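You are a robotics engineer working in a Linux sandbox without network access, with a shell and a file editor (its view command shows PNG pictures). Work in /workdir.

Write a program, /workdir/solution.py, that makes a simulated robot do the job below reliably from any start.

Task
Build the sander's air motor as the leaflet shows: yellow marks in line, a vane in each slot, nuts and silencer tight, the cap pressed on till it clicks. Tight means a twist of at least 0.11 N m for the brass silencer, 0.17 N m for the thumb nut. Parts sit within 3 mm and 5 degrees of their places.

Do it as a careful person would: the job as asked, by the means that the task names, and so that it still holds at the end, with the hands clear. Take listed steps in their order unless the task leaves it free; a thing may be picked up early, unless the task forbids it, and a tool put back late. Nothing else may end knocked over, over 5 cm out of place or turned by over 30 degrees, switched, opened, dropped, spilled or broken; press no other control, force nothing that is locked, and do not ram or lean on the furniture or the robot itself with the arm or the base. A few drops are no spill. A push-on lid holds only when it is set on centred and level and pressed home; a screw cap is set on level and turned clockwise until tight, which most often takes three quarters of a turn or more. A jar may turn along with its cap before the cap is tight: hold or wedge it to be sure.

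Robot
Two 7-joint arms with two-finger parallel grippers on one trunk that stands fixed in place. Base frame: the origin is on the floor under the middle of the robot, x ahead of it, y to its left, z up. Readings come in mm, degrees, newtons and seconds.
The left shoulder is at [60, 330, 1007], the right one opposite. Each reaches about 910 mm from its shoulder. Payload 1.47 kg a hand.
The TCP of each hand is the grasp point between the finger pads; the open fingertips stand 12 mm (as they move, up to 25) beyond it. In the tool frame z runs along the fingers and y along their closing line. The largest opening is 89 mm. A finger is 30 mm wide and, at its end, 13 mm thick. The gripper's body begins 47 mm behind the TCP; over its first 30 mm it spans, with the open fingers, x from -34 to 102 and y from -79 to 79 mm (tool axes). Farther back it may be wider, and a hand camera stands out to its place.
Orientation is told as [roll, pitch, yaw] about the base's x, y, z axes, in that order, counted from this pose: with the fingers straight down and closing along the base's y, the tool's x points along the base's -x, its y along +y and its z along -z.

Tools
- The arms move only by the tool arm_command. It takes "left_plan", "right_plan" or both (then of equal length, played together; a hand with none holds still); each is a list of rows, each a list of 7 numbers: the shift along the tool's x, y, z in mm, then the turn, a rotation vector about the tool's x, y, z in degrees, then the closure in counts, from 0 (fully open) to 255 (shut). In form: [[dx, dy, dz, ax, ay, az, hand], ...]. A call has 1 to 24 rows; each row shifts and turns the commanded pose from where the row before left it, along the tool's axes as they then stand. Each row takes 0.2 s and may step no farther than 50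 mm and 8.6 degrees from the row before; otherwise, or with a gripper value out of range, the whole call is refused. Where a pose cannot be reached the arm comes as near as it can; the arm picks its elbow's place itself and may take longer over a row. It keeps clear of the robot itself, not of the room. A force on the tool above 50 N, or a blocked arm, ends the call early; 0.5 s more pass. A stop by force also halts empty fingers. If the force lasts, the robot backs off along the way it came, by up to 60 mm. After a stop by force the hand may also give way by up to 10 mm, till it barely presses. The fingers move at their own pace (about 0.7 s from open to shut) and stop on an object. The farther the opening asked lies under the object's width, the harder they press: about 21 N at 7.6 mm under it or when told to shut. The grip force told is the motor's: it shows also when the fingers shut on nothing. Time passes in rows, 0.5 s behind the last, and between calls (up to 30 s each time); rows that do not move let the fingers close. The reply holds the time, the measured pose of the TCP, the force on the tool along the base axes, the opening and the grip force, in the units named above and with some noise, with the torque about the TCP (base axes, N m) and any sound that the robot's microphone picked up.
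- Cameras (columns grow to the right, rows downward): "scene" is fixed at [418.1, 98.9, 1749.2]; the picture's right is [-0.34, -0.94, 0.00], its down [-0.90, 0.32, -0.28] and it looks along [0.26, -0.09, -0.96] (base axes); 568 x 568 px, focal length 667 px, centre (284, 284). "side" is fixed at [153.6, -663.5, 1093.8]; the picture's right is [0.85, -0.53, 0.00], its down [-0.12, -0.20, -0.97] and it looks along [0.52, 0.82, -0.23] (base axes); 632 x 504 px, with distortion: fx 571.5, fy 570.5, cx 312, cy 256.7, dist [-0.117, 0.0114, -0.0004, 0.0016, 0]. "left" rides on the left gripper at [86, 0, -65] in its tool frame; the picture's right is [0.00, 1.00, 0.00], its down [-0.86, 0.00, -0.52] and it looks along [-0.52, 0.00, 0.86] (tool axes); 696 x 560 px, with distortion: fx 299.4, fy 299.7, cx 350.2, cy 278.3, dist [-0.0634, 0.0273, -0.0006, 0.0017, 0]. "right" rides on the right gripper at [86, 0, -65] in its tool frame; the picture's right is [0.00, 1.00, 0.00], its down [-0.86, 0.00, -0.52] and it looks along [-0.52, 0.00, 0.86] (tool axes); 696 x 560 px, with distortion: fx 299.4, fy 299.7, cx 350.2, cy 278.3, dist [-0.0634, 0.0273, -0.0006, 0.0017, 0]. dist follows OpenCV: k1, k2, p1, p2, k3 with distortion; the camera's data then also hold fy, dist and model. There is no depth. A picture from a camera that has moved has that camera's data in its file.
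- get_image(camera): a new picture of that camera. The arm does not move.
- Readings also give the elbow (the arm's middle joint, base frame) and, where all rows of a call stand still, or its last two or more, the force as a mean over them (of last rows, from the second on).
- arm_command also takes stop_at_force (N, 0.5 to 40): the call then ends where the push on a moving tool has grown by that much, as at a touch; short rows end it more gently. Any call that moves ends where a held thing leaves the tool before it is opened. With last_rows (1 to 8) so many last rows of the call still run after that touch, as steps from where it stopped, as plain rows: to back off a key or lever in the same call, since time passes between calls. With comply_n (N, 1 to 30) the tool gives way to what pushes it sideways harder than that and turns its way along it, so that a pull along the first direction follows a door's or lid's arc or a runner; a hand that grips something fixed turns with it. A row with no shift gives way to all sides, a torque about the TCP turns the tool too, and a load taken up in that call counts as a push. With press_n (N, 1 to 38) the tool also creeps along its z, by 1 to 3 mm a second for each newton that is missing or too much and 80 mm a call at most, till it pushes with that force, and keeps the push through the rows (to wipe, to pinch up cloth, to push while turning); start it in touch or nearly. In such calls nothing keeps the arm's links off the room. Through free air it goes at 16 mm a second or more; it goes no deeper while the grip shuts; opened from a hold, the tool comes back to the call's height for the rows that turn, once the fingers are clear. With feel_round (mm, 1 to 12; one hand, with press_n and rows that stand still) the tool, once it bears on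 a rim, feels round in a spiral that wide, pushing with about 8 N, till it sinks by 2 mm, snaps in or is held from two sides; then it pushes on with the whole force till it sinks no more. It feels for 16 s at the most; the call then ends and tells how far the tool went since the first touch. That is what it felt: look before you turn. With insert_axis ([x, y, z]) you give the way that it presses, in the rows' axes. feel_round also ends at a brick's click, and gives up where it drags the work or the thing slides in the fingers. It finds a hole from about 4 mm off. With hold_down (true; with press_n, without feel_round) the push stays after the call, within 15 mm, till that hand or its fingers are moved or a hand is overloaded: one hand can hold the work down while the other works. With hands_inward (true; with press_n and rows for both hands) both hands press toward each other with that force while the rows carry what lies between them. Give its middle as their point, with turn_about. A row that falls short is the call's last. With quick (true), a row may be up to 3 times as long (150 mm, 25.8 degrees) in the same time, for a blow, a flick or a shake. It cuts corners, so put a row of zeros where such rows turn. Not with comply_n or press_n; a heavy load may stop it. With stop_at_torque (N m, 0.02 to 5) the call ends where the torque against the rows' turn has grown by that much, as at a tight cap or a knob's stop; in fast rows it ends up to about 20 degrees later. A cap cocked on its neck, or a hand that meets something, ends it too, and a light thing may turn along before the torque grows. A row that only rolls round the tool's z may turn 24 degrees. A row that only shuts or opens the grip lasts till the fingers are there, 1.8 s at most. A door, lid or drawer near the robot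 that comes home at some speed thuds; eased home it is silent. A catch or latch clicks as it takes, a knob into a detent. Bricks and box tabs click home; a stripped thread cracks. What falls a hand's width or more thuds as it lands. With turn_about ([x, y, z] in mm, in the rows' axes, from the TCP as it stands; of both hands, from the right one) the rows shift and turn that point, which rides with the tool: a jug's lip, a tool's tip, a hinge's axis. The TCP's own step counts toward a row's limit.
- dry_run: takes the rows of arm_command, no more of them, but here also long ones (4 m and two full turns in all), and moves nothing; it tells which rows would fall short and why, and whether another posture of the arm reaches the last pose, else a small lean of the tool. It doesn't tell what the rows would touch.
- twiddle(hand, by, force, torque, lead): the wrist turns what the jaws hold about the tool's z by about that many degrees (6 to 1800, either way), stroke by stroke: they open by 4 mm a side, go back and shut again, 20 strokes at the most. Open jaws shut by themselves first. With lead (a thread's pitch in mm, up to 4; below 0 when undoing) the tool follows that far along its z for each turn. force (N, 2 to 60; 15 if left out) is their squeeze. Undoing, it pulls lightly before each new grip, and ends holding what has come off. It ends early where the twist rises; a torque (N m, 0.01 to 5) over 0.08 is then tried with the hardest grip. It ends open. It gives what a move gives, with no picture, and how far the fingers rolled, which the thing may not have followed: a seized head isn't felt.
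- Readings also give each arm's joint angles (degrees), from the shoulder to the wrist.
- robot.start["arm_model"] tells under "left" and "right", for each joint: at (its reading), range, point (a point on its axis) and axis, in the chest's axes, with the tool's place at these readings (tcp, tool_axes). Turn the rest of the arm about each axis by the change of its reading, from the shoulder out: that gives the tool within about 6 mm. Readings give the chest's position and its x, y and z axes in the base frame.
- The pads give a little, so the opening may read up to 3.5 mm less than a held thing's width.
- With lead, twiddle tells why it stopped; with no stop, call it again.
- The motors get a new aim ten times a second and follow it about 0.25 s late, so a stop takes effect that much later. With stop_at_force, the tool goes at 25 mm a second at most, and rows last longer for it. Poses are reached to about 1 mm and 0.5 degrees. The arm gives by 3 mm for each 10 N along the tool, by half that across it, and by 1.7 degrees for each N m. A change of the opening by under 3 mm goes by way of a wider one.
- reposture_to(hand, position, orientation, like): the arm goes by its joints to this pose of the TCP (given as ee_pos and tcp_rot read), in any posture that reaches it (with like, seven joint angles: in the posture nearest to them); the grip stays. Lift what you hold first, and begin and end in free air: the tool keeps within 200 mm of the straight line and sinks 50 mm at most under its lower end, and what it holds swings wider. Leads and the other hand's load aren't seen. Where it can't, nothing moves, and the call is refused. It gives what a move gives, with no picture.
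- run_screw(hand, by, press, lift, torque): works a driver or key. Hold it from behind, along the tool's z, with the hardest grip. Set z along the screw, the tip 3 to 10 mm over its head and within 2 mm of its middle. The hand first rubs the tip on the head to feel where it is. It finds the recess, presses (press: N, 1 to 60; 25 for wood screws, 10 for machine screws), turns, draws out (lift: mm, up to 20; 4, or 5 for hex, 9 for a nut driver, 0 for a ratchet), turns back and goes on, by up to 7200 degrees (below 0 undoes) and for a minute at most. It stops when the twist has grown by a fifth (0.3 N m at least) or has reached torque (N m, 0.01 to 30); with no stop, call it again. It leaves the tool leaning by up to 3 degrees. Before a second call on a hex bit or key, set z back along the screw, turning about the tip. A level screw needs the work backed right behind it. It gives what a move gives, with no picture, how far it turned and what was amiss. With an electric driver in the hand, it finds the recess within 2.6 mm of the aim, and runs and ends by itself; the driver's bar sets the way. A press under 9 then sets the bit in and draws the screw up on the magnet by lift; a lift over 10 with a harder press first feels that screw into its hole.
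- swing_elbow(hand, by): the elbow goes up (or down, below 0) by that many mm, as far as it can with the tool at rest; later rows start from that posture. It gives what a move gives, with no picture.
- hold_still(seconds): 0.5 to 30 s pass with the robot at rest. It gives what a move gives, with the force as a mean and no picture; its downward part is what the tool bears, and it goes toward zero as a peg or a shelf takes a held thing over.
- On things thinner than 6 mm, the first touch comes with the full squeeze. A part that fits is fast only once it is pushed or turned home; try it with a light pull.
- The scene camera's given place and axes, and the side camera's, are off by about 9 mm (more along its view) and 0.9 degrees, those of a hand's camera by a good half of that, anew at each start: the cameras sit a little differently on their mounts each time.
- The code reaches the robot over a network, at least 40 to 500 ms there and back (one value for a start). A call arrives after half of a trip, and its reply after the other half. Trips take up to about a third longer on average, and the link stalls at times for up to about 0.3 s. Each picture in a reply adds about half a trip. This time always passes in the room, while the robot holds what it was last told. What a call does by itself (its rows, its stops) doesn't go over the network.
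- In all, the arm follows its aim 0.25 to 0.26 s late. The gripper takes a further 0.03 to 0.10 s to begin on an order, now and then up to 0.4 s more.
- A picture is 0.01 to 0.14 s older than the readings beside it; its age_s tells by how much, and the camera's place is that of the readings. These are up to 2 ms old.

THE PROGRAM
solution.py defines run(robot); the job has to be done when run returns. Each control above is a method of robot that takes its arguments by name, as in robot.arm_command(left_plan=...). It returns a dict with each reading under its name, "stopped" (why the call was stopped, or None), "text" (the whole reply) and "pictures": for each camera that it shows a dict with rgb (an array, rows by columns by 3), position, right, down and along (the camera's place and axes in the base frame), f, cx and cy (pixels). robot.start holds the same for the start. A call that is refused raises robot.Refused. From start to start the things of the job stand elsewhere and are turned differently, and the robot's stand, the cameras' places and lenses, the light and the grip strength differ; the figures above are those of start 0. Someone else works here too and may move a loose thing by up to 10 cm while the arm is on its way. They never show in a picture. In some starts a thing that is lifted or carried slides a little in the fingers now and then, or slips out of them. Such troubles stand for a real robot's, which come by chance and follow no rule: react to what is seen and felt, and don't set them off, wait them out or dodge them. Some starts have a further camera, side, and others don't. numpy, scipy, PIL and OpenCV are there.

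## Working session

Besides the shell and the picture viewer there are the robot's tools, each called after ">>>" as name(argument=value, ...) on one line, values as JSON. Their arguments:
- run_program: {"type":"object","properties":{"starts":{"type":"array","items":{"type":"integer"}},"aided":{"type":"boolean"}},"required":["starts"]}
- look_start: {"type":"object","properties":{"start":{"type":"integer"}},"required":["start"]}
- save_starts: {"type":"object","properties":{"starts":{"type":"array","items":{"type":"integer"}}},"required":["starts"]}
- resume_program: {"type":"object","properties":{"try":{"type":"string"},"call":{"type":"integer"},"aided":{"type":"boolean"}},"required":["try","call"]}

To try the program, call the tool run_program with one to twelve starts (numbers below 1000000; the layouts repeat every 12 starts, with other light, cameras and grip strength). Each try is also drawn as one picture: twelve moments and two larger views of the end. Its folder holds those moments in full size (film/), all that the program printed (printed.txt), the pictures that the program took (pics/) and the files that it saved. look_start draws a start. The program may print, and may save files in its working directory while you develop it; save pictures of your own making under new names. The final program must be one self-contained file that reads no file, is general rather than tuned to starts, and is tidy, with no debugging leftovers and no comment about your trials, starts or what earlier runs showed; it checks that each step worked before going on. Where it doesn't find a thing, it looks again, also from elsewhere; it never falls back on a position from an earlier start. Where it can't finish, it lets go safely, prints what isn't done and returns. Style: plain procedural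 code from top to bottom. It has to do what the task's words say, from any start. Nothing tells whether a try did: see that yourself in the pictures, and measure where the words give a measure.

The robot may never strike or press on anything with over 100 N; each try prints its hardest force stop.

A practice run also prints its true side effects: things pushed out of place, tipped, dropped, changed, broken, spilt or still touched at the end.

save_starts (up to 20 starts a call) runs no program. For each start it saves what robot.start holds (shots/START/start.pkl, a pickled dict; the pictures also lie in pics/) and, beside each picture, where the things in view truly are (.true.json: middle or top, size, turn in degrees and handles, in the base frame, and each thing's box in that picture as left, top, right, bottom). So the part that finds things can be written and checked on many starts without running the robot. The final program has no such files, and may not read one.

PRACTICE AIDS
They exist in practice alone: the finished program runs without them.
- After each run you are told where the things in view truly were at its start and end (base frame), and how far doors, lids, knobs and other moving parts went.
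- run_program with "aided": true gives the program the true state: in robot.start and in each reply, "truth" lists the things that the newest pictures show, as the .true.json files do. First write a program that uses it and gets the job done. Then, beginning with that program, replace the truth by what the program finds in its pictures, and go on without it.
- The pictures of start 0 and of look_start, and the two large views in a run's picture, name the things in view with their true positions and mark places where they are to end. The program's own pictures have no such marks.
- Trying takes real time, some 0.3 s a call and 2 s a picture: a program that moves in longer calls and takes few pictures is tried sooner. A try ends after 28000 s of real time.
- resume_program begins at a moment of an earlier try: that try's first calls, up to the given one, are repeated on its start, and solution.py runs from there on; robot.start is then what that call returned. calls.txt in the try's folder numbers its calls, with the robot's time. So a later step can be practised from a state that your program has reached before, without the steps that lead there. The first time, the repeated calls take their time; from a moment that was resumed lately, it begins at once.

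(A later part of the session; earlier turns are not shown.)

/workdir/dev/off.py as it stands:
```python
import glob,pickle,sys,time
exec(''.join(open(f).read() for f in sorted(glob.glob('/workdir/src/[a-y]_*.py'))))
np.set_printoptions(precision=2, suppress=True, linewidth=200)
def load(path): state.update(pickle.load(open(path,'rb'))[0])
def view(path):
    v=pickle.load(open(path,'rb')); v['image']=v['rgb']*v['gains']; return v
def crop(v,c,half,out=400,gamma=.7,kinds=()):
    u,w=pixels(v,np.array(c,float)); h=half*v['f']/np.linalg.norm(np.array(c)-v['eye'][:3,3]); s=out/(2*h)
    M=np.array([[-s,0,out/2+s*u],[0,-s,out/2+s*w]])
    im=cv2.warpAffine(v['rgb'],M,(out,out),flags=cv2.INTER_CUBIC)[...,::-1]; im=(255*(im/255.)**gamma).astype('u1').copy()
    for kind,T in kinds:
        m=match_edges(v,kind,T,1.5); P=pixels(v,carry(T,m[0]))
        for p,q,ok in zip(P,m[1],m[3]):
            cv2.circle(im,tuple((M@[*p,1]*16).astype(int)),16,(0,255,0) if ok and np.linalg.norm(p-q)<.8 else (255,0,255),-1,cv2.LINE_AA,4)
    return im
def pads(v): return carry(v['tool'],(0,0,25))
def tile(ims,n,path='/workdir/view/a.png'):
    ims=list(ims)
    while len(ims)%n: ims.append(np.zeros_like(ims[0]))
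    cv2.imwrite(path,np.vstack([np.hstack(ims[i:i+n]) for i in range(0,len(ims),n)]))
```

>>> run_program(starts=[3,4,5,6,7,8])

```text
start 3: the program ran to its end; ended at 591 s after 268 calls; force stops 0; side effects: motor cover is still touched; picture: runs/021_start3/film.png
truly, at the start (base frame, mm): ball bearing middle [612.0, 144.0, 745.0], turned -84.0 degrees; ball bearing middle [578.0, 236.0, 745.0], turned -97.0 degrees; slotted rotor middle [776.0, 294.0, 784.0], turned -58.0 degrees; motor cylinder middle [676.0, 310.0, 756.0], turned -83.0 degrees; rotor vane middle [553.0, -65.0, 764.0], turned 10.0 degrees; rotor vane middle [560.0, -102.0, 764.0], turned 10.0 degrees; rotor vane middle [566.0, -140.0, 764.0], turned 10.0 degrees; rotor vane middle [572.0, -177.0, 764.0], turned 10.0 degrees; rotor vane middle [578.0, -215.0, 764.0], turned 10.0 degrees; end plate middle [708.0, -167.0, 748.0], turned -75.0 degrees; thumb nut middle [786.0, -31.0, 749.0], turned -109.0 degrees; thumb nut middle [788.0, -205.0, 749.0], turned -82.0 degrees; dust cap middle [610.0, -297.0, 747.0], turned -94.0 degrees; brass silencer middle [807.0, 243.0, 786.0], turned -58.0 degrees; vane block middle [566.0, -140.0, 750.0], turned -80.0 degrees
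truly, at the end (base frame, mm): ball bearing middle [680.0, 60.0, 820.0], turned -97.0 degrees; ball bearing middle [680.0, 60.0, 773.0], turned -90.0 degrees; slotted rotor middle [680.0, 60.0, 790.0], turned -60.0 degrees; motor cylinder middle [680.0, 59.0, 794.0], turned -90.0 degrees; rotor vane middle [689.0, 46.0, 794.0], turned 124.0 degrees; rotor vane middle [682.0, 75.0, 794.0], turned -93.0 degrees; rotor vane middle [668.0, 66.0, 794.0], turned -24.0 degrees; rotor vane middle [695.0, 63.0, 794.0], turned -166.0 degrees; rotor vane middle [670.0, 49.0, 794.0], turned 50.0 degrees; end plate middle [680.0, 60.0, 818.0], turned -90.0 degrees; thumb nut middle [680.0, 105.0, 829.0], turned -123.0 degrees; thumb nut middle [680.0, 15.0, 829.0], turned -92.0 degrees; dust cap middle [663.0, 51.0, 832.0], turned -80.0 degrees; brass silencer middle [807.0, 243.0, 786.0], turned -58.0 degrees; vane block middle [565.0, -139.0, 750.0], turned -81.0 degrees; rotor block middle [789.0, 272.0, 756.0], turned -58.0 degrees
FAILED cap Trouble('the cap does not go in')

start 4: the program ran to its end; ended at 620 s after 274 calls; force stops 0; side effects: none; picture: runs/021_start4/film.png
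truly, at the start (base frame, mm): ball bearing middle [613.0, 201.0, 745.0], turned -82.0 degrees; ball bearing middle [693.0, 171.0, 745.0], turned -106.0 degrees; slotted rotor middle [859.0, 167.0, 784.0], turned -105.0 degrees; motor cylinder middle [677.0, 313.0, 756.0], turned -92.0 degrees; rotor vane middle [521.0, -145.0, 764.0], turned 3.0 degrees; rotor vane middle [523.0, -183.0, 764.0], turned 3.0 degrees; rotor vane middle [525.0, -221.0, 764.0], turned 3.0 degrees; rotor vane middle [527.0, -259.0, 764.0], turned 3.0 degrees; rotor vane middle [529.0, -297.0, 764.0], turned 3.0 degrees; end plate middle [609.0, -205.0, 748.0], turned -98.0 degrees; thumb nut middle [716.0, -176.0, 749.0], turned -61.0 degrees; thumb nut middle [769.0, -138.0, 749.0], turned -88.0 degrees; dust cap middle [710.0, -299.0, 747.0], turned -107.0 degrees; brass silencer middle [843.0, 109.0, 786.0], turned -105.0 degrees; vane block middle [525.0, -221.0, 750.0], turned -87.0 degrees
truly, at the end (base frame, mm): ball bearing middle [681.0, 60.0, 773.0], turned -90.0 degrees; ball bearing middle [680.0, 60.0, 820.0], turned -113.0 degrees; slotted rotor middle [681.0, 60.0, 790.0], turned -128.0 degrees; motor cylinder middle [680.0, 59.0, 794.0], turned -90.0 degrees; rotor vane middle [689.0, 47.0, 794.0], turned 127.0 degrees; rotor vane middle [696.0, 64.0, 794.0], turned -161.0 degrees; rotor vane middle [670.0, 47.0, 794.0], turned 55.0 degrees; rotor vane middle [681.0, 76.0, 794.0], turned -89.0 degrees; rotor vane middle [667.0, 65.0, 794.0], turned -21.0 degrees; end plate middle [680.0, 59.0, 818.0], turned -90.0 degrees; thumb nut middle [680.0, 15.0, 829.0], turned -86.0 degrees; thumb nut middle [680.0, 105.0, 829.0], turned -124.0 degrees; dust cap middle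 [1185.0, -390.0, 762.0], turned -74.0 degrees; brass silencer middle [842.0, 109.0, 786.0], turned -104.0 degrees; rotor block middle [850.0, 142.0, 756.0], turned -104.0 degrees; vane block middle [524.0, -219.0, 750.0], turned -87.0 degrees
FAILED cap Trouble('the cap did not click')

start 5: the program ran to its end; ended at 659 s after 287 calls; force stops 0; side effects: motor cover is still touched; picture: runs/021_start5/film.png
truly, at the start (base frame, mm): ball bearing middle [529.0, 196.0, 745.0], turned -103.0 degrees; ball bearing middle [627.0, 330.0, 745.0], turned -53.0 degrees; slotted rotor middle [845.0, 211.0, 784.0], turned -129.0 degrees; motor cylinder middle [680.0, 226.0, 756.0], turned -107.0 degrees; rotor vane middle [535.0, -179.0, 764.0], turned 19.0 degrees; rotor vane middle [548.0, -215.0, 764.0], turned 19.0 degrees; rotor vane middle [560.0, -251.0, 764.0], turned 19.0 degrees; rotor vane middle [572.0, -287.0, 764.0], turned 19.0 degrees; rotor vane middle [584.0, -323.0, 764.0], turned 19.0 degrees; end plate middle [581.0, -64.0, 748.0], turned -57.0 degrees; thumb nut middle [814.0, -70.0, 749.0], turned -85.0 degrees; thumb nut middle [804.0, -198.0, 749.0], turned -56.0 degrees; dust cap middle [740.0, -322.0, 747.0], turned -86.0 degrees; brass silencer middle [808.0, 164.0, 786.0], turned -129.0 degrees; vane block middle [560.0, -251.0, 750.0], turned -71.0 degrees
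truly, at the end (base frame, mm): ball bearing middle [680.0, 60.0, 820.0], turned -113.0 degrees; ball bearing middle [680.0, 60.0, 773.0], turned -45.0 degrees; slotted rotor middle [680.0, 60.0, 790.0], turned -131.0 degrees; motor cylinder middle [680.0, 60.0, 794.0], turned -90.0 degrees; rotor vane middle [670.0, 49.0, 794.0], turned 52.0 degrees; rotor vane middle [689.0, 46.0, 794.0], turned 125.0 degrees; rotor vane middle [681.0, 76.0, 794.0], turned -92.0 degrees; rotor vane middle [667.0, 66.0, 794.0], turned -23.0 degrees; rotor vane middle [695.0, 64.0, 794.0], turned -164.0 degrees; end plate middle [680.0, 60.0, 818.0], turned -90.0 degrees; thumb nut middle [680.0, 105.0, 829.0], turned -77.0 degrees; thumb nut middle [680.0, 15.0, 829.0], turned -66.0 degrees; dust cap middle [667.0, 53.0, 835.0], turned -64.0 degrees; brass silencer middle [807.0, 164.0, 786.0], turned -128.0 degrees; rotor block middle [828.0, 190.0, 756.0], turned -128.0 degrees; vane block middle [559.0, -249.0, 750.0], turned -71.0 degrees
FAILED cap Trouble('the cap does not go in')

start 6: the program ran to its end; ended at 373 s after 208 calls; force stops 0; side effects: motor nut0 is still touched; picture: runs/021_start6/film.png
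truly, at the start (base frame, mm): ball bearing middle [529.0, 166.0, 745.0], turned -87.0 degrees; ball bearing middle [535.0, 289.0, 745.0], turned -53.0 degrees; slotted rotor middle [797.0, 161.0, 784.0], turned -73.0 degrees; motor cylinder middle [696.0, 217.0, 756.0], turned -106.0 degrees; rotor vane middle [574.0, -12.0, 764.0], turned -14.0 degrees; rotor vane middle [565.0, -49.0, 764.0], turned -14.0 degrees; rotor vane middle [556.0, -86.0, 764.0], turned -14.0 degrees; rotor vane middle [547.0, -123.0, 764.0], turned -14.0 degrees; rotor vane middle [537.0, -160.0, 764.0], turned -14.0 degrees; end plate middle [665.0, -147.0, 748.0], turned -94.0 degrees; thumb nut middle [791.0, -136.0, 749.0], turned -63.0 degrees; thumb nut middle [885.0, -112.0, 749.0], turned -92.0 degrees; dust cap middle [719.0, -280.0, 747.0], turned -73.0 degrees; brass silencer middle [814.0, 104.0, 786.0], turned -73.0 degrees; vane block middle [556.0, -86.0, 750.0], turned -104.0 degrees
truly, at the end (base frame, mm): ball bearing middle [680.0, 60.0, 773.0], turned -90.0 degrees; ball bearing middle [680.0, 60.0, 820.0], turned -68.0 degrees; slotted rotor middle [680.0, 60.0, 790.0], turned -59.0 degrees; motor cylinder middle [680.0, 60.0, 794.0], turned -90.0 degrees; rotor vane middle [689.0, 46.0, 794.0], turned 126.0 degrees; rotor vane middle [696.0, 64.0, 794.0], turned -163.0 degrees; rotor vane middle [682.0, 76.0, 794.0], turned -91.0 degrees; rotor vane middle [667.0, 66.0, 794.0], turned -21.0 degrees; rotor vane middle [670.0, 48.0, 794.0], turned 53.0 degrees; end plate middle [680.0, 60.0, 818.0], turned -90.0 degrees; thumb nut middle [680.0, 14.0, 835.0], turned -44.0 degrees; thumb nut middle [885.0, -112.0, 749.0], turned -92.0 degrees; dust cap middle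 [719.0, -280.0, 747.0], turned -73.0 degrees; brass silencer middle [814.0, 104.0, 786.0], turned -73.0 degrees; vane block middle [556.0, -86.0, 750.0], turned -104.0 degrees; rotor block middle [804.0, 136.0, 756.0], turned -73.0 degrees
FAILED nuts Trouble('the nut does not go in')

start 7: the program ran to its end; ended at 489 s after 229 calls; force stops 0; side effects: none; picture: runs/021_start7/film.png
truly, at the start (base frame, mm): ball bearing middle [708.0, 193.0, 745.0], turned -81.0 degrees; ball bearing middle [599.0, 299.0, 745.0], turned -96.0 degrees; slotted rotor middle [847.0, 149.0, 784.0], turned -97.0 degrees; motor cylinder middle [758.0, 304.0, 756.0], turned -118.0 degrees; rotor vane middle [602.0, -84.0, 764.0], turned 1.0 degrees; rotor vane middle [603.0, -122.0, 764.0], turned 1.0 degrees; rotor vane middle [604.0, -160.0, 764.0], turned 1.0 degrees; rotor vane middle [605.0, -198.0, 764.0], turned 1.0 degrees; rotor vane middle [605.0, -236.0, 764.0], turned 1.0 degrees; end plate middle [713.0, -130.0, 748.0], turned -74.0 degrees; thumb nut middle [846.0, -133.0, 749.0], turned -80.0 degrees; thumb nut middle [895.0, -128.0, 749.0], turned -85.0 degrees; dust cap middle [718.0, -245.0, 747.0], turned -97.0 degrees; brass silencer middle [840.0, 89.0, 786.0], turned -97.0 degrees; vane block middle [604.0, -160.0, 750.0], turned -89.0 degrees
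truly, at the end (base frame, mm): ball bearing middle [681.0, 60.0, 820.0], turned -98.0 degrees; ball bearing middle [681.0, 60.0, 773.0], turned -90.0 degrees; slotted rotor middle [681.0, 60.0, 790.0], turned -129.0 degrees; motor cylinder middle [680.0, 60.0, 794.0], turned -90.0 degrees; rotor vane middle [690.0, 46.0, 794.0], turned 127.0 degrees; rotor vane middle [696.0, 64.0, 794.0], turned -161.0 degrees; rotor vane middle [681.0, 75.0, 794.0], turned -90.0 degrees; rotor vane middle [667.0, 65.0, 794.0], turned -19.0 degrees; rotor vane middle [671.0, 48.0, 794.0], turned 55.0 degrees; end plate middle [680.0, 60.0, 818.0], turned -90.0 degrees; thumb nut middle [661.0, -570.0, 747.0], turned -154.0 degrees; thumb nut middle [680.0, 105.0, 829.0], turned -85.0 degrees; dust cap middle [718.0, -245.0, 747.0], turned -97.0 degrees; brass silencer middle [840.0, 90.0, 786.0], turned -97.0 degrees; rotor block middle [844.0, 124.0, 756.0], turned -97.0 degrees; vane block middle [604.0, -162.0, 750.0], turned -89.0 degrees
FAILED tightening nut 2 Trouble('a nut is not tight')

start 8: the program ran to its end; ended at 706 s after 278 calls; force stops 0; side effects: none; picture: runs/021_start8/film.png
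truly, at the start (base frame, mm): ball bearing middle [565.0, 102.0, 745.0], turned -98.0 degrees; ball bearing middle [556.0, 227.0, 745.0], turned -70.0 degrees; slotted rotor middle [853.0, 235.0, 784.0], turned -89.0 degrees; motor cylinder middle [706.0, 202.0, 756.0], turned -67.0 degrees; rotor vane middle [594.0, -127.0, 764.0], turned 1.0 degrees; rotor vane middle [595.0, -165.0, 764.0], turned 1.0 degrees; rotor vane middle [596.0, -203.0, 764.0], turned 1.0 degrees; rotor vane middle [597.0, -241.0, 764.0], turned 1.0 degrees; rotor vane middle [597.0, -279.0, 764.0], turned 1.0 degrees; end plate middle [822.0, -40.0, 748.0], turned -120.0 degrees; thumb nut middle [707.0, -89.0, 749.0], turned -75.0 degrees; thumb nut middle [702.0, -216.0, 749.0], turned -71.0 degrees; dust cap middle [688.0, -323.0, 747.0], turned -103.0 degrees; brass silencer middle [854.0, 175.0, 786.0], turned -89.0 degrees; vane block middle [596.0, -203.0, 750.0], turned -89.0 degrees
truly, at the end (base frame, mm): ball bearing middle [680.0, 60.0, 820.0], turned -86.0 degrees; ball bearing middle [681.0, 60.0, 773.0], turned -68.0 degrees; slotted rotor middle [681.0, 60.0, 790.0], turned -131.0 degrees; motor cylinder middle [680.0, 60.0, 794.0], turned -90.0 degrees; rotor vane middle [689.0, 46.0, 794.0], turned 125.0 degrees; rotor vane middle [696.0, 64.0, 794.0], turned -163.0 degrees; rotor vane middle [682.0, 76.0, 794.0], turned -91.0 degrees; rotor vane middle [668.0, 66.0, 794.0], turned -20.0 degrees; rotor vane middle [670.0, 48.0, 794.0], turned 53.0 degrees; end plate middle [680.0, 60.0, 818.0], turned -90.0 degrees; thumb nut middle [680.0, 105.0, 829.0], turned -163.0 degrees; thumb nut middle [680.0, 15.0, 829.0], turned -101.0 degrees; dust cap middle [603.0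, 49.0, 747.0], turned -76.0 degrees; brass silencer middle [854.0, 175.0, 786.0], turned -89.0 degrees; rotor block middle [853.0, 209.0, 756.0], turned -89.0 degrees; vane block middle [595.0, -204.0, 750.0], turned -89.0 degrees
FAILED cap Trouble('the cap did not click')
```

```bash
cd /workdir; for n in 3 4 5 8; do echo "--- $n"; sed -n '/== 14/,$p' runs/021_start$n/log.txt | grep -v "^  File\|^    \|^Trace\|^$" | cut -c1-150 | head -14; done; echo; grep -h "LOST\|in hand" runs/021_start*/log.txt | grep -v "w 3\.[0-9] " | cut -c1-100 | paste - - | column -t -s$'\t' | head -40
```

```text
--- 3
== 14 cap
  plan {('cap', 'left'): 27.4, ('cap', 'right'): 12.1} 10.0
  cap seen 0.93 off 2.1 [ 609.99 -296.02  740.  ] [-0.  0. -0.]
  plan {('cap', 'right'): 11.7} 10.0
  in hand 0.57 w 44.8 [-3.45 -3.88 -1.42] [ 6.7 -6.6  0.2]
  lower (0, 0) True F [1.1 1.5 1.2] [-25.16  -7.22   5.96] [ 0.1 -0.2  0. ]
  lower (0, 0) True F [-0.5  1.6 -0.6] [-25.27  -7.11   5.72] [ 0.3 -0.3  0.1]
  lower (0, 0.7) True F [0.1 0.9 1.3] [-25.04  -7.04   5.71] [ 0.   0.1 -0.1]
  lower (0, -0.7) True F [-1.5 -0.1  2.1] [-22.88  -7.88   4.57] [ 0.1 -0.1  0. ]
  lower (0.8, 0) True F [-1.9  0.   3.4] [-22.9   -7.97   3.57] [ 0.1 -0.1  0. ]
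  lower (-0.8, 0) True F [ 0.5 -0.3  3.4] [-23.01  -6.08   3.47] [ 0.1 -0.1  0. ]
  lower (0, 0) True F [0.2 0.1 1.5] [-23.57  -7.94   3.79] [-0.3 -0.3  0. ]
  lower (0.7, 1.2) True F [-0.5 -1.   3.2] [-23.66  -6.17   3.32] [0.1 0.3 0. ]
  lower (-0.7, -1.2) True F [-0.8  0.4  2. ] [-23.11  -8.36   3.34] [-0.3  0.1  0.1]
--- 4
== 14 cap
  plan {('cap', 'left'): inf, ('cap', 'right'): 12.3} 10.0
  cap seen 0.96 off 0.6 [ 709.85 -298.7   740.  ] [-0.  0. -0.]
  plan {('cap', 'right'): 12.2} 10.0
  in hand 0.68 w 44.8 [-0.4  -4.88 -2.18] [ 8.4 -2.7  1.1]
  lower (0, 0) False F [-0.8  0.1  2.5] [-17.98 -17.98   2.47] [ 0.2  0.2 -0.1]
  touch left -3.0379693919102237 [ 0.2 -0.1 -1.1]
  pressed -10.437969391910201 [-5.1  3.2 14.6] 
  touch left -2.8379693919101783 [ 0.7 -0.5  0.5]
  pressed -10.537969391910224 [-10.3   5.3  24.9] 
  touch left -4.537969391910224 [ 0.5  0.7 -0.1]
  pressed -10.437969391910201 [-18.1   8.6  35.2] 
<run_path>.Trouble: the cap did not click
   | time: 620.0 | left joints allow a turn about the tool's z of: [110.0, -270.0] {'stopped': None}
--- 5
== 14 cap
  plan {('cap', 'left'): inf, ('cap', 'right'): 12.4} 10.0
  cap seen 0.91 off 3.2 [ 739.08 -321.57  740.  ] [-0.  0.  0.]
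  plan {('cap', 'right'): 12.3} 10.0
  LOST cap 0.0
   | time: 590.6 | right joints allow a turn about the tool's z of: [250.0, -150.0] | stopped in row 3 (right hand): the held thing left the tool; the
  survey rotor block [828.25 189.25 740.  ] [  0.    0.  -38.2]
  survey vane block [ 557.75 -246.75  740.  ] [ 0.   0.  18.1]
  survey cap [ 741.8 -321.6  740. ] [0. 0. 0.]
  plan {('cap', 'left'): inf, ('cap', 'right'): 12.4} 10.0
  cap seen 0.91 off 3.1 [ 744.15 -323.66  740.  ] [-0. -0.  0.]
  plan {('cap', 'right'): 12.3} 10.0
  in hand 0.69 w 44.0 [-2.7  -3.04 -1.6 ] [ 6.  -6.2  0.3]
  lower (0, 0) True F [-0.7 -0.6  1.9] [-19.78  -7.     5.23] [ 0.2 -0.2  0.2]
--- 8
== 14 cap
  plan {('cap', 'left'): inf, ('cap', 'right'): 12.6} 10.0
  cap seen 0.91 off 11.3 [ 688.01 -323.69  740.  ] [-0.  0. -0.]
  plan {('cap', 'right'): 12.5} 10.0
  in hand 0.65 w 44.5 [-3.71 -3.39 -1.8 ] [ 6.1 -6.  -0.2]
  lower (0, 0) True F [-0.7  0.2  0.3] [-20.53  -6.65   5.33] [-0.  -0.  -0.2]
  lower (0, 0) True F [-0.5 -0.6  0.4] [-21.23  -6.16   5.13] [-0.  -0.  -0.2]
  lower (0, 0.7) True F [0.4 0.2 2.4] [-19.45  -6.26   4.36] [ 0.2 -0.4 -0.2]
  lower (0, -0.7) True F [-0.9  0.1  2.1] [-19.26  -6.4    3.85] [0.  0.2 0.3]
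  lower (0.8, 0) True F [-1.6  0.7  2.5] [-19.37  -6.07   3.33] [-0.1 -0.1  0. ]
  lower (-0.8, 0) True F [-0.4 -1.3  2.6] [-18.48  -5.78   2.73] [-0.1 -0.1 -0.1]
  lower (0, 0) True F [-0.3  0.5  2.7] [-20.41  -6.32   2.9 ] [ 0.3  0.  -0.1]
  lower (0.7, 1.2) True F [-1.  -0.2  1.2] [-19.47  -5.01   2.21] [ 0.1 -0.   0. ]
  touch left 4.3420406986795115 [ 0.2 -0.1  1.5]
bash: column: command not found
```

```bash
cd /workdir && for n in 3 4 5 6 7 8; do echo "--- $n"; awk '/^==/{s=$3" "$4} /LOST|in hand|not held|touched on/{print s":"$0}' runs/021_start$n/log.txt | grep -v "in hand 0.00" | sed 's/  */ /g; s/in hand//' | cut -c1-100; done
```

```text
--- 3
lower bearing:  0.97 w 31.3 [ 0.27 0.07 -0.01] [ 0.2 -0.3 0. ]
rotor :  0.79 w 40.0 [ 0.67 -0.3 0.25] [0.2 0.1 0.4]
cylinder :  0.62 w 58.7 [ 0.47 -0.98 0.58] [-0.3 -0.4 0. ]
end plate:  0.88 w 59.0 [-0.71 -1.39 1.35] [ 0.1 0. -0.5]
upper bearing:  0.96 w 31.5 [ 0.03 -0.22 -0.06] [0.1 0. 0. ]
nuts :  0.90 w 25.0 [-0.63 -0.64 0.67] [-0. -0.2 0.4]
nuts :  0.76 w 24.8 [-0.52 -1.3 0.74] [-0.3 -0.2 0.8]
cap :  0.57 w 44.8 [-3.45 -3.88 -1.42] [ 6.7 -6.6 0.2]
--- 4
lower bearing: not held 0.0
lower bearing:  1.00 w 31.5 [ 0.8 -0.02 -0.06] [-0. 0.1 0.3]
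rotor :  0.94 w 39.9 [0.19 0.84 0.14] [ 0.1 -0.1 -0. ]
cylinder :  0.71 w 58.7 [0.81 0.04 0.05] [-0.3 -0.2 0.1]
vane 4:  1.00 w 3.5 [ 0.55 -0.34 -0.22] [ 0.1 0.2 -0.9]
end plate:  0.90 w 58.9 [-0.71 -1.62 0.67] [-0.1 0.1 -0.3]
upper bearing:  1.00 w 31.5 [-0.77 0.11 -0.2 ] [ 0.1 -0.1 -0.1]
nuts :  0.74 w 24.9 [ 0.6 -0.01 0.43] [ 0.1 -0.1 0.1]
nuts :  0.84 w 24.5 [ 0.32 -0.21 0.13] [ 0. -0.5 0.4]
cap :  0.68 w 44.8 [-0.4 -4.88 -2.18] [ 8.4 -2.7 1.1]
--- 5
lower bearing:  0.99 w 31.5 [ 0.56 -0.05 -0.53] [ 0.1 -0. -0.1]
rotor :  0.83 w 40.2 [-0.38 -0.02 -0.38] [ 0.2 0. -0.6]
cylinder :  0.68 w 58.8 [ 0.25 0.8 -0.36] [-0.1 -0.1 0. ]
end plate:  0.91 w 58.8 [ 0.24 1.09 -0.43] [-0.1 -0.1 0. ]
upper bearing:  1.00 w 31.6 [ 0.13 0.89 -0.39] [-0. 0.3 -0. ]
nuts :  0.82 w 24.6 [0.53 0.51 0.15] [ 0.3 -0.6 -0.1]
nuts : LOST nut 2 0.0
nuts :  0.81 w 24.7 [0.77 0.84 0.19] [ 0.4 -0.4 -0.3]
cap : LOST cap 0.0
cap :  0.69 w 44.0 [-2.7 -3.04 -1.6 ] [ 6. -6.2 0.3]
--- 6
lower bearing:  1.00 w 31.7 [-0.13 0.88 -0.32] [ 0.1 -0.2 0. ]
rotor :  0.85 w 39.9 [-0.17 -0.88 -0.07] [ 0. -0.2 -0.1]
cylinder :  0.66 w 58.9 [-0.44 -1.17 -0.14] [-0.2 -0.4 -0. ]
end plate:  0.79 w 58.8 [-0.29 -0.37 1.59] [-0.1 -0. -0.2]
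upper bearing:  0.99 w 31.5 [-0.84 0.13 -0.28] [ 0.1 -0. -0.1]
nuts :  0.86 w 24.3 [-0.54 -0.49 0.41] [-0. -0.5 0.5]
--- 7
lower bearing:  1.00 w 31.6 [ 0.1 0.64 -0.5 ] [ 0.4 -0.7 -0. ]
rotor :  0.90 w 40.1 [-0.94 -0.32 -0.83] [0.2 1.4 0.5]
cylinder :  0.60 w 58.7 [-0.23 -0.56 0.08] [-0.3 -0.5 0. ]
end plate:  0.94 w 59.0 [ 0.05 -1.45 1.08] [-0.3 0.1 -1. ]
upper bearing:  1.00 w 31.6 [-0.4 -0.38 -0.3 ] [ 0.2 -0. -0. ]
nuts :  0.68 w 24.3 [-1.76 -0.23 -1.43] [-1.3 2.9 -0.6]
nuts :  0.89 w 24.1 [-0.18 0.29 0.6 ] [ 0. 0.1 -0.2]
--- 8
lower bearing:  0.94 w 31.3 [-0.35 0.73 -0.26] [-0. -0. 0.1]
rotor :  0.89 w 39.5 [-0.03 -0.66 0.21] [ 0.4 0.2 -0. ]
cylinder :  0.63 w 59.0 [-0.82 -0.44 -0.32] [0.7 0.2 0. ]
end plate:  0.55 w 59.1 [-0.67 -2.12 1.24] [ 0.1 -0.3 -0.4]
upper bearing:  0.94 w 31.7 [-0.81 -0.27 0.05] [-0.1 -0.2 -0. ]
nuts :  0.89 w 24.5 [-0.16 -0.07 -0.24] [-0.1 0.3 -0. ]
nuts :  0.81 w 24.2 [-0.34 -1.01 0.24] [ 0.3 0.2 -0.5]
cap :  0.65 w 44.5 [-3.71 -3.39 -1.8 ] [ 6.1 -6. -0.2]
```

```bash
cd /workdir && for n in 6 7; do echo "--- $n"; sed -n '/== 11/,$p' runs/021_start$n/log.txt | grep -v "^  File\|^    \|^Trace\|^$\|survey" | cut -c1-150 | head -32; done; grep -h "left the tool" runs/021_start*/trace.txt | cut -c1-200
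```

```text
--- 6
== 11 nuts
  plan {('nut 1', 'left'): inf, ('nut 1', 'right'): 12.0, ('nut 2', 'left'): inf, ('nut 2', 'right'): 34.2} 15.0
  nut 1 seen 0.96 off 5.5 [ 791.12 -136.64  740.  ] [ 0. -0. -0.]
  plan {('nut 1', 'right'): 9.0} 15.0
  in hand 0.86 w 24.3 [-0.54 -0.49  0.41] [-0.  -0.5  0.5]
  lower (0, 0) True F [-2.1 -0.1  0.1] [-0.37  0.66  8.1 ] [-0.1 -0.   0.1]
  lower (0, 0) True F [-0.3 -0.2  0.7] [0.09 0.25 9.3 ] [-0.1 -0.1  0.1]
  lower (0, 0.7) True F [0.3 0.7 0.4] [0.17 0.54 9.3 ] [-0.1 -0.1  0.1]
  lower (0, -0.7) True F [-1.5  2.4 -0.3] [-0.17  1.11 11.1 ] [0.7 0.2 0.2]
  lower (0.8, 0) True F [-0.5 -0.2 -0.1] [ 0.6   1.45 11.7 ] [-0.   0.1 -0.2]
  lower (-0.8, 0) True F [ 0.5 -1.5  1.1] [-0.9   0.67 11.2 ] [ 0.1  0.1 -0.2]
  lower (0, 0) True F [-0.3 -0.7 -0.2] [-0.62  0.99 11.3 ] [ 0.  -0.  -0.2]
  lower (0.7, 1.2) True F [ 1.4 -0.9  0.3] [ 0.66  1.58 10.9 ] [ 0.1 -0.2 -0.3]
  lower (-0.7, -1.2) True F [ 0.1 -0.1  0.5] [-0.89  0.05 12.5 ] [ 0.2 -0.  -0.3]
  lower (-0.7, 1.2) True F [0.2 0.2 0.1] [-0.02  0.95 11.4 ] [ 0.2 -0.  -0.3]
  lower (0.7, -1.2) True F [-1.5  2.   0. ] [ 0.37  0.38 11.3 ] [ 0.8 -0.1 -0.1]
<run_path>.Trouble: the nut does not go in
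   | time: 372.2 | right joints allow a turn about the tool's z of: [200.0, -190.0] | stopped in row 6 (right hand): the force on the tool changed by 
--- 7
== 11 nuts
  plan {('nut 1', 'left'): inf, ('nut 1', 'right'): 19.6, ('nut 2', 'left'): inf, ('nut 2', 'right'): 34.0} 30.0
  nut 1 seen 0.87 off 5.6 [ 845.54 -133.07  740.  ] [-0.  0.  0.]
  plan {('nut 1', 'right'): 18.1} 30.0
  in hand 0.68 w 24.3 [-1.76 -0.23 -1.43] [-1.3  2.9 -0.6]
  lower (0, 0) False F [-0.7 -0.5  1.7] [0.76 0.9  4.63] [ 0.3 -0.3 -0.1]
  plan {('nut 2', 'left'): inf, ('nut 2', 'right'): 33.0} 40.0
  nut 2 seen 0.59 off 5.6 [ 894.54 -128.27  740.  ] [-0.  0. -0.]
  plan {('nut 2', 'right'): 32.7} 40.0
  in hand 0.89 w 24.1 [-0.18  0.29  0.6 ] [ 0.   0.1 -0.2]
  lower (0, 0) False F [0.3 1.  1.6] [-1.08  0.02  4.47] [-0.  -0.2 -0.1]
SAVED 12 call 196 sim 344.3 real 420
== 12 tightening nut 1
   | time: 426.2 | fingers rolled: 390.0 | strokes: 4 | stopped: the twist at the wrist rose to the torque asked for {'stopped': 'the twist at the wri
  touch left -0.269905065526018 [-0.8  0.5  0.5]
SAVED 13 call 214 sim 434.9 real 508
== 13 tightening nut 2
   | time: 486.2 | fingers rolled: 0.0 | strokes: 0 | stopped: the jaws are shut, and hold nothing {'stopped': 'the jaws are shut, and hold nothing', 
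<run_path>.Trouble: a nut is not tight
   | time: 488.7 | left joints allow a turn about the tool's z of: [320.0, -40.0] {'stopped': None}
192 364.1 arm_com r 13  [785.2, -37.3, 895.1] [-0.3, 25.0, -147.4] F [-1.0, 1.0, 0.0] T [-0.1, -0.1, -0.05] w 0.0 17.0 J7 -19.8 stopped in row 8 (right hand): the held thing left the tool; the command
249 590.6 arm_com r 3  [739.5, -321.6, 797.8] [0.1, 10.1, -134.9] F [-0.6, 0.0, -0.2] T [0.02, -0.02, -0.02] w 0.0 16.1 J7 -61.9 stopped in row 3 (right hand): the held thing left the tool; the comman
```

```bash
cd /workdir && grep -h calibrated runs/021_start*/log.txt | sed 's/.*\] \[/[/' | paste - - ; tail -24 runs/021_start6/trace.txt | head -12 | cut -c1-175; echo; awk '$1>=170 && $1<=182' runs/021_start7/trace.txt | cut -c1-175;  grep -h "touch\|pressed" runs/021_start*/log.txt | cut -c1-22 | paste - - - - - - 
```

```text
[680.44  60.13 778.54] 0.191	[679.47  59.35 777.45] 0.225
[679.72  59.96 778.42] 0.169	[680.07  59.48 777.64] 0.158
[679.5   59.79 778.54] 0.191	[680.    59.12 777.28] 0.162
[680.33  59.26 778.7 ] 0.144	[679.9   60.17 776.97] 0.172
[680.16  59.49 778.76] 0.194	[680.08  60.27 777.37] 0.147
[680.21  59.05 778.84] 0.139	[680.25  60.11 777.66] 0.21
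180 338.4 arm_com r 3  [790.6, -136.4, 803.7] [0.3, 15.0, -164.8] F [0.0, -0.4, -0.1] T [0.02, 0.03, -0.02] w 24.3 20.9 J7 -7.6 
181 341.5 arm_com r 12  [680.9, 14.1, 871.8] [0.3, 15.1, -149.1] F [-0.2, 0.1, -0.9] T [-0.02, -0.03, -0.01] w 24.3 20.7 J7 -8.8 
183 342.7 arm_com r 1  [680.9, 14.3, 867.4] [0.3, 15.1, -149.1] F [0.9, 0.3, -1.0] T [-0.03, -0.01, 0.01] w 24.0 21.1 J7 -8.8 
184 344.6 arm_com r 6 {'stop_at_force': 5} [680.4, 15.1, 863.3] [0.3, 15.0, -149.1] F [-2.1, -0.1, 0.1] T [-0.08, 0.01, 0.01] w 24.0 20.8 J7 -8.8 stopped in row 6 (right hand)
185 345.5 arm_com r 1  [680.5, 15.1, 863.3] [0.3, 15.0, -149.1] F [-1.5, 1.6, -3.7] T [0.03, -0.03, -0.01] w 24.0 20.4 J7 -8.8 
186 346.9 arm_com r 5 {'stop_at_force': 5} [680.9, 14.8, 864.5] [0.3, 15.1, -149.1] F [-0.3, -0.2, 0.7] T [-0.01, -0.05, 0.03] w 24.0 20.9 J7 -8.8 stopped in row 4 (right hand
187 347.7 arm_com r 1  [681.0, 14.3, 867.2] [0.3, 15.1, -149.1] F [-0.7, -0.1, -1.2] T [0.0, 0.0, 0.0] w 24.0 21.1 J7 -8.7 
188 349.6 arm_com r 6 {'stop_at_force': 5} [680.9, 15.1, 864.5] [0.3, 15.1, -149.1] F [0.3, 0.7, 0.4] T [-0.03, 0.0, 0.03] w 24.0 21.2 J7 -8.7 stopped in row 6 (right hand): t
189 350.5 arm_com r 1  [680.7, 13.4, 866.9] [0.3, 15.1, -149.1] F [0.4, 0.6, 0.0] T [0.02, 0.0, 0.03] w 24.0 20.8 J7 -8.8 
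190 351.7 arm_com r 6 {'stop_at_force': 5} [680.7, 15.2, 866.3] [-0.5, 15.0, -149.2] F [-1.5, 2.4, -0.3] T [0.05, 0.06, 0.02] w 24.5 21.3 J7 -9.3 stopped in row 3 (right hand)
191 353.5 arm_com r 1  [681.5, 15.7, 868.8] [0.2, 14.9, -149.5] F [-0.2, -0.6, 0.5] T [0.02, 0.01, 0.03] w 24.5 20.8 J7 -8.2 
192 355.1 arm_com r 7 {'stop_at_force': 5} [681.2, 16.1, 866.9] [0.2, 14.9, -149.5] F [-0.5, -0.2, -0.1] T [-0.02, 0.0, 0.02] w 24.1 20.8 J7 -8.1 stopped in row 5 (right hand)

170 301.1 arm_com l 10 {'press_n': 15} [681.1, 60.4, 849.2] [-0.1, 0.1, 90.5] F [-7.4, 3.9, 14.5] T [0.18, 0.23, 0.01] w 0.0 21.6 J7 -55.6 
171 302.5 arm_com l 4  [678.3, 60.6, 878.2] [0.0, 0.1, 89.9] F [0.5, -0.4, -1.0] T [0.01, 0.0, -0.02] w 0.0 22.3 J7 -56.6 
172 306.9 arm_com l 15  [398.2, 470.2, 1002.7] [-0.1, -0.2, 120.3] F [-0.5, 0.4, -1.0] T [0.01, 0.01, -0.01] w 0.0 22.9 J7 -85.7 
173 311.7 arm_com r 20  [840.6, -129.6, 813.9] [-0.1, 29.9, -149.9] F [0.3, -0.2, 0.8] T [-0.01, 0.01, 0.02] w 54.4 0.1 J7 -32.3 
175 313.3 arm_com r 3  [840.2, -134.3, 796.2] [-0.2, 29.8, -150.0] F [-0.6, 0.0, -0.4] T [-0.01, 0.0, -0.01] w 38.5 0.0 J7 -34.5 
176 315.2 arm_com r 6 {'stop_at_force': 6} [840.4, -135.9, 774.5] [-0.2, 29.8, -150.0] F [0.4, -0.7, -0.9] T [-0.01, -0.02, 0.01] w 38.5 0.1 J7 -35.2 
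177 316.2 arm_com r 1  [840.5, -135.9, 774.8] [-0.2, 29.9, -150.0] F [0.2, 0.1, -0.2] T [0.03, 0.03, 0.0] w 24.3 28.3 J7 -35.2 
178 317.4 arm_com r 3  [840.3, -136.4, 803.6] [-0.1, 29.8, -150.0] F [-0.5, 0.5, -0.4] T [0.03, 0.01, 0.0] w 24.3 27.1 J7 -34.4 
179 320.8 arm_com r 13  [675.4, 11.9, 872.8] [-0.1, 30.1, -135.2] F [-0.4, 0.0, -0.1] T [-0.01, 0.0, -0.01] w 24.3 27.9 J7 -38.4 
181 321.9 arm_com r 1  [675.6, 11.1, 869.5] [0.1, 33.4, -134.5] F [-0.1, -0.5, -0.4] T [-0.02, -0.01, -0.01] w 24.3 27.5 J7 -43.7 
182 323.7 arm_com r 6 {'stop_at_force': 5} [676.4, 10.6, 862.0] [0.1, 33.4, -134.6] F [-0.7, -0.5, 1.7] T [-0.01, 0.01, 0.01] w 24.3 27.7 J7 -44.2 
  touch left -0.353310	  pressed -0.353310887	  touch left -0.353310	  pressed -0.353310887	  touch left -0.253310	  touch left -0.253310
  touch left -0.437969	  pressed -0.537969391	  touch left -0.637969	  pressed -0.637969391	  touch left -0.737969	  touch left -0.537969
  touch left -3.037969	  pressed -10.43796939	  touch left -2.837969	  pressed -10.53796939	  touch left -4.537969	  pressed -10.43796939
  touch left -0.379746	  pressed -0.379746207	  touch left 0.4202537	  pressed 0.2202537923	  touch left -0.179746	  touch left -0.279746
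  touch left 0.0251774	  pressed 0.0251774868	  touch left 0.1251774	  pressed 0.0251774868	  touch left -0.269905	  pressed -0.569905065
  touch left -0.369905	  pressed -0.369905065	  touch left -0.269905	  touch left -0.457959	  pressed -0.457959301	  touch left -0.557959
  pressed -0.557959301	  touch left -0.557959	  touch left -0.557959	  touch left 4.3420406	  pressed 4.1420406986	  touch left -4.957959
  pressed -10.15795930	  touch left -3.157959	  pressed -10.45795930			
```

```bash
cd /workdir && ls runs/021_start6/v*.pkl | tail -6 | paste -sd' '; cat > /tmp/t.py <<'E'
exec(open('/workdir/dev/off.py').read())
vs=[view('/workdir/runs/021_start6/'+f) for f in ('v0182.pkl','v0205.pkl')]+[view('/workdir/runs/021_start7/v0180.pkl'),view('/workdir/runs/021_start4/v0027.pkl')]
tile([crop(v,pads(v),35,330) for v in vs[:3]],3)
E
python3 /tmp/t.py; sed -n '/== 1 /,/== 2 /p' runs/021_start4/log.txt | cut -c1-120
```

```text
runs/021_start6/v0176.pkl runs/021_start6/v0182.pkl runs/021_start6/v0205.pkl runs/021_start6/v0206.pkl runs/021_start6/v0207.pkl runs/021_start6/v0208.pkl
== 1 lower bearing
  plan {('bearing 1', 'left'): 9.5, ('bearing 1', 'right'): inf, ('bearing 2', 'left'): 4.8, ('bearing 2', 'right'): inf
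  bearing 2 seen 1.00 off 4.1 [612.18 200.16 740.  ] [-0.  0.  0.]
  plan {('bearing 2', 'left'): 4.4} 0.0
  not held 0.0
  survey bearing 1 [696.5  171.75 740.  ] [0. 0. 0.]
  survey bearing 2 [543.5 193.5 740. ] [0. 0. 0.]
  survey rotor block [857.09 142.15 740.  ] [  0.    0.  -13.7]
  survey cylinder [677.75 312.75 740.  ] [ 0.   0.  -7.1]
  survey vane block [ 525.62 -220.62  740.  ] [0.  0.  2.7]
  survey plate [ 610.45 -204.82  740.  ] [ 0.   0.  -7.9]
  survey nut 1 [ 717.5 -177.   740. ] [0. 0. 0.]
  survey nut 2 [ 771.5 -139.5  740. ] [0. 0. 0.]
  survey cap [ 710.38 -298.5   740.  ] [0. 0. 0.]
  plan {('bearing 1', 'left'): 8.0, ('bearing 1', 'right'): inf, ('bearing 2', 'left'): 4.5, ('bearing 2', 'right'): inf
  bearing 2 seen 1.00 off 3.3 [541.22 191.16 740.  ] [0. 0. 0.]
  plan {('bearing 2', 'left'): 4.3} 0.0
  in hand 1.00 w 31.5 [ 0.8  -0.02 -0.06] [-0.   0.1  0.3]
  lower (0, 0) False F [ 0.  -0.3 -0.4] [-0.59  0.18  7.26] [-0.1 -0.1 -0.1]
  touch left -0.437969391910201 [ 0.4  0.4 -0.7]
  pressed -0.5379693919102237 [-6.6  3.  14.6] 
SAVED 2 call 50 sim 109.2 real 118
== 2 rotorTraceback (most recent call last):
  File "/tmp/t.py", line 2, in <module>
    vs=[view('/workdir/runs/021_start6/'+f) for f in ('v0182.pkl','v0205.pkl')]+[view('/workdir/runs/021_start7/v0180.pkl'),view('/workdir/runs/021_start4/v0027.pkl')]
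                                                                                                                            ~~~~^^^^^^^^^^^^^^^^^^^^^^^^^^^^^^^^^^^^^^
  File "<string>", line 6, in view
FileNotFoundError: [Errno 2] No such file or directory: '/workdir/runs/021_start4/v0027.pkl'
```

View /workdir/view/a.png

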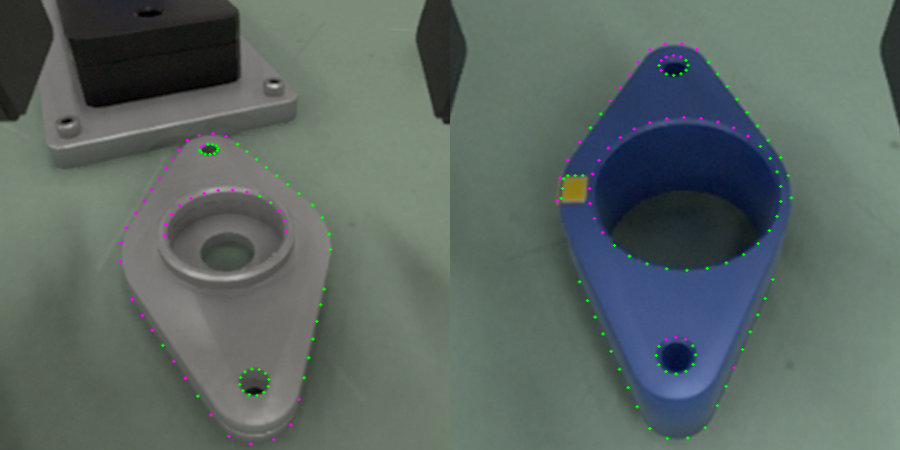

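```bash
cd /workdir && cat > /tmp/t.py <<'E'
exec(open('/workdir/dev/off.py').read())
vs=[view('/workdir/runs/021_start6/'+f) for f in ('v0182.pkl','v0205.pkl')]+[view('/workdir/runs/021_start7/v0180.pkl')]
tile([crop(v,pads(v),35,330) for v in vs[:3]],3)
E
python3 /tmp/t.py
```

```text
(no output)
```

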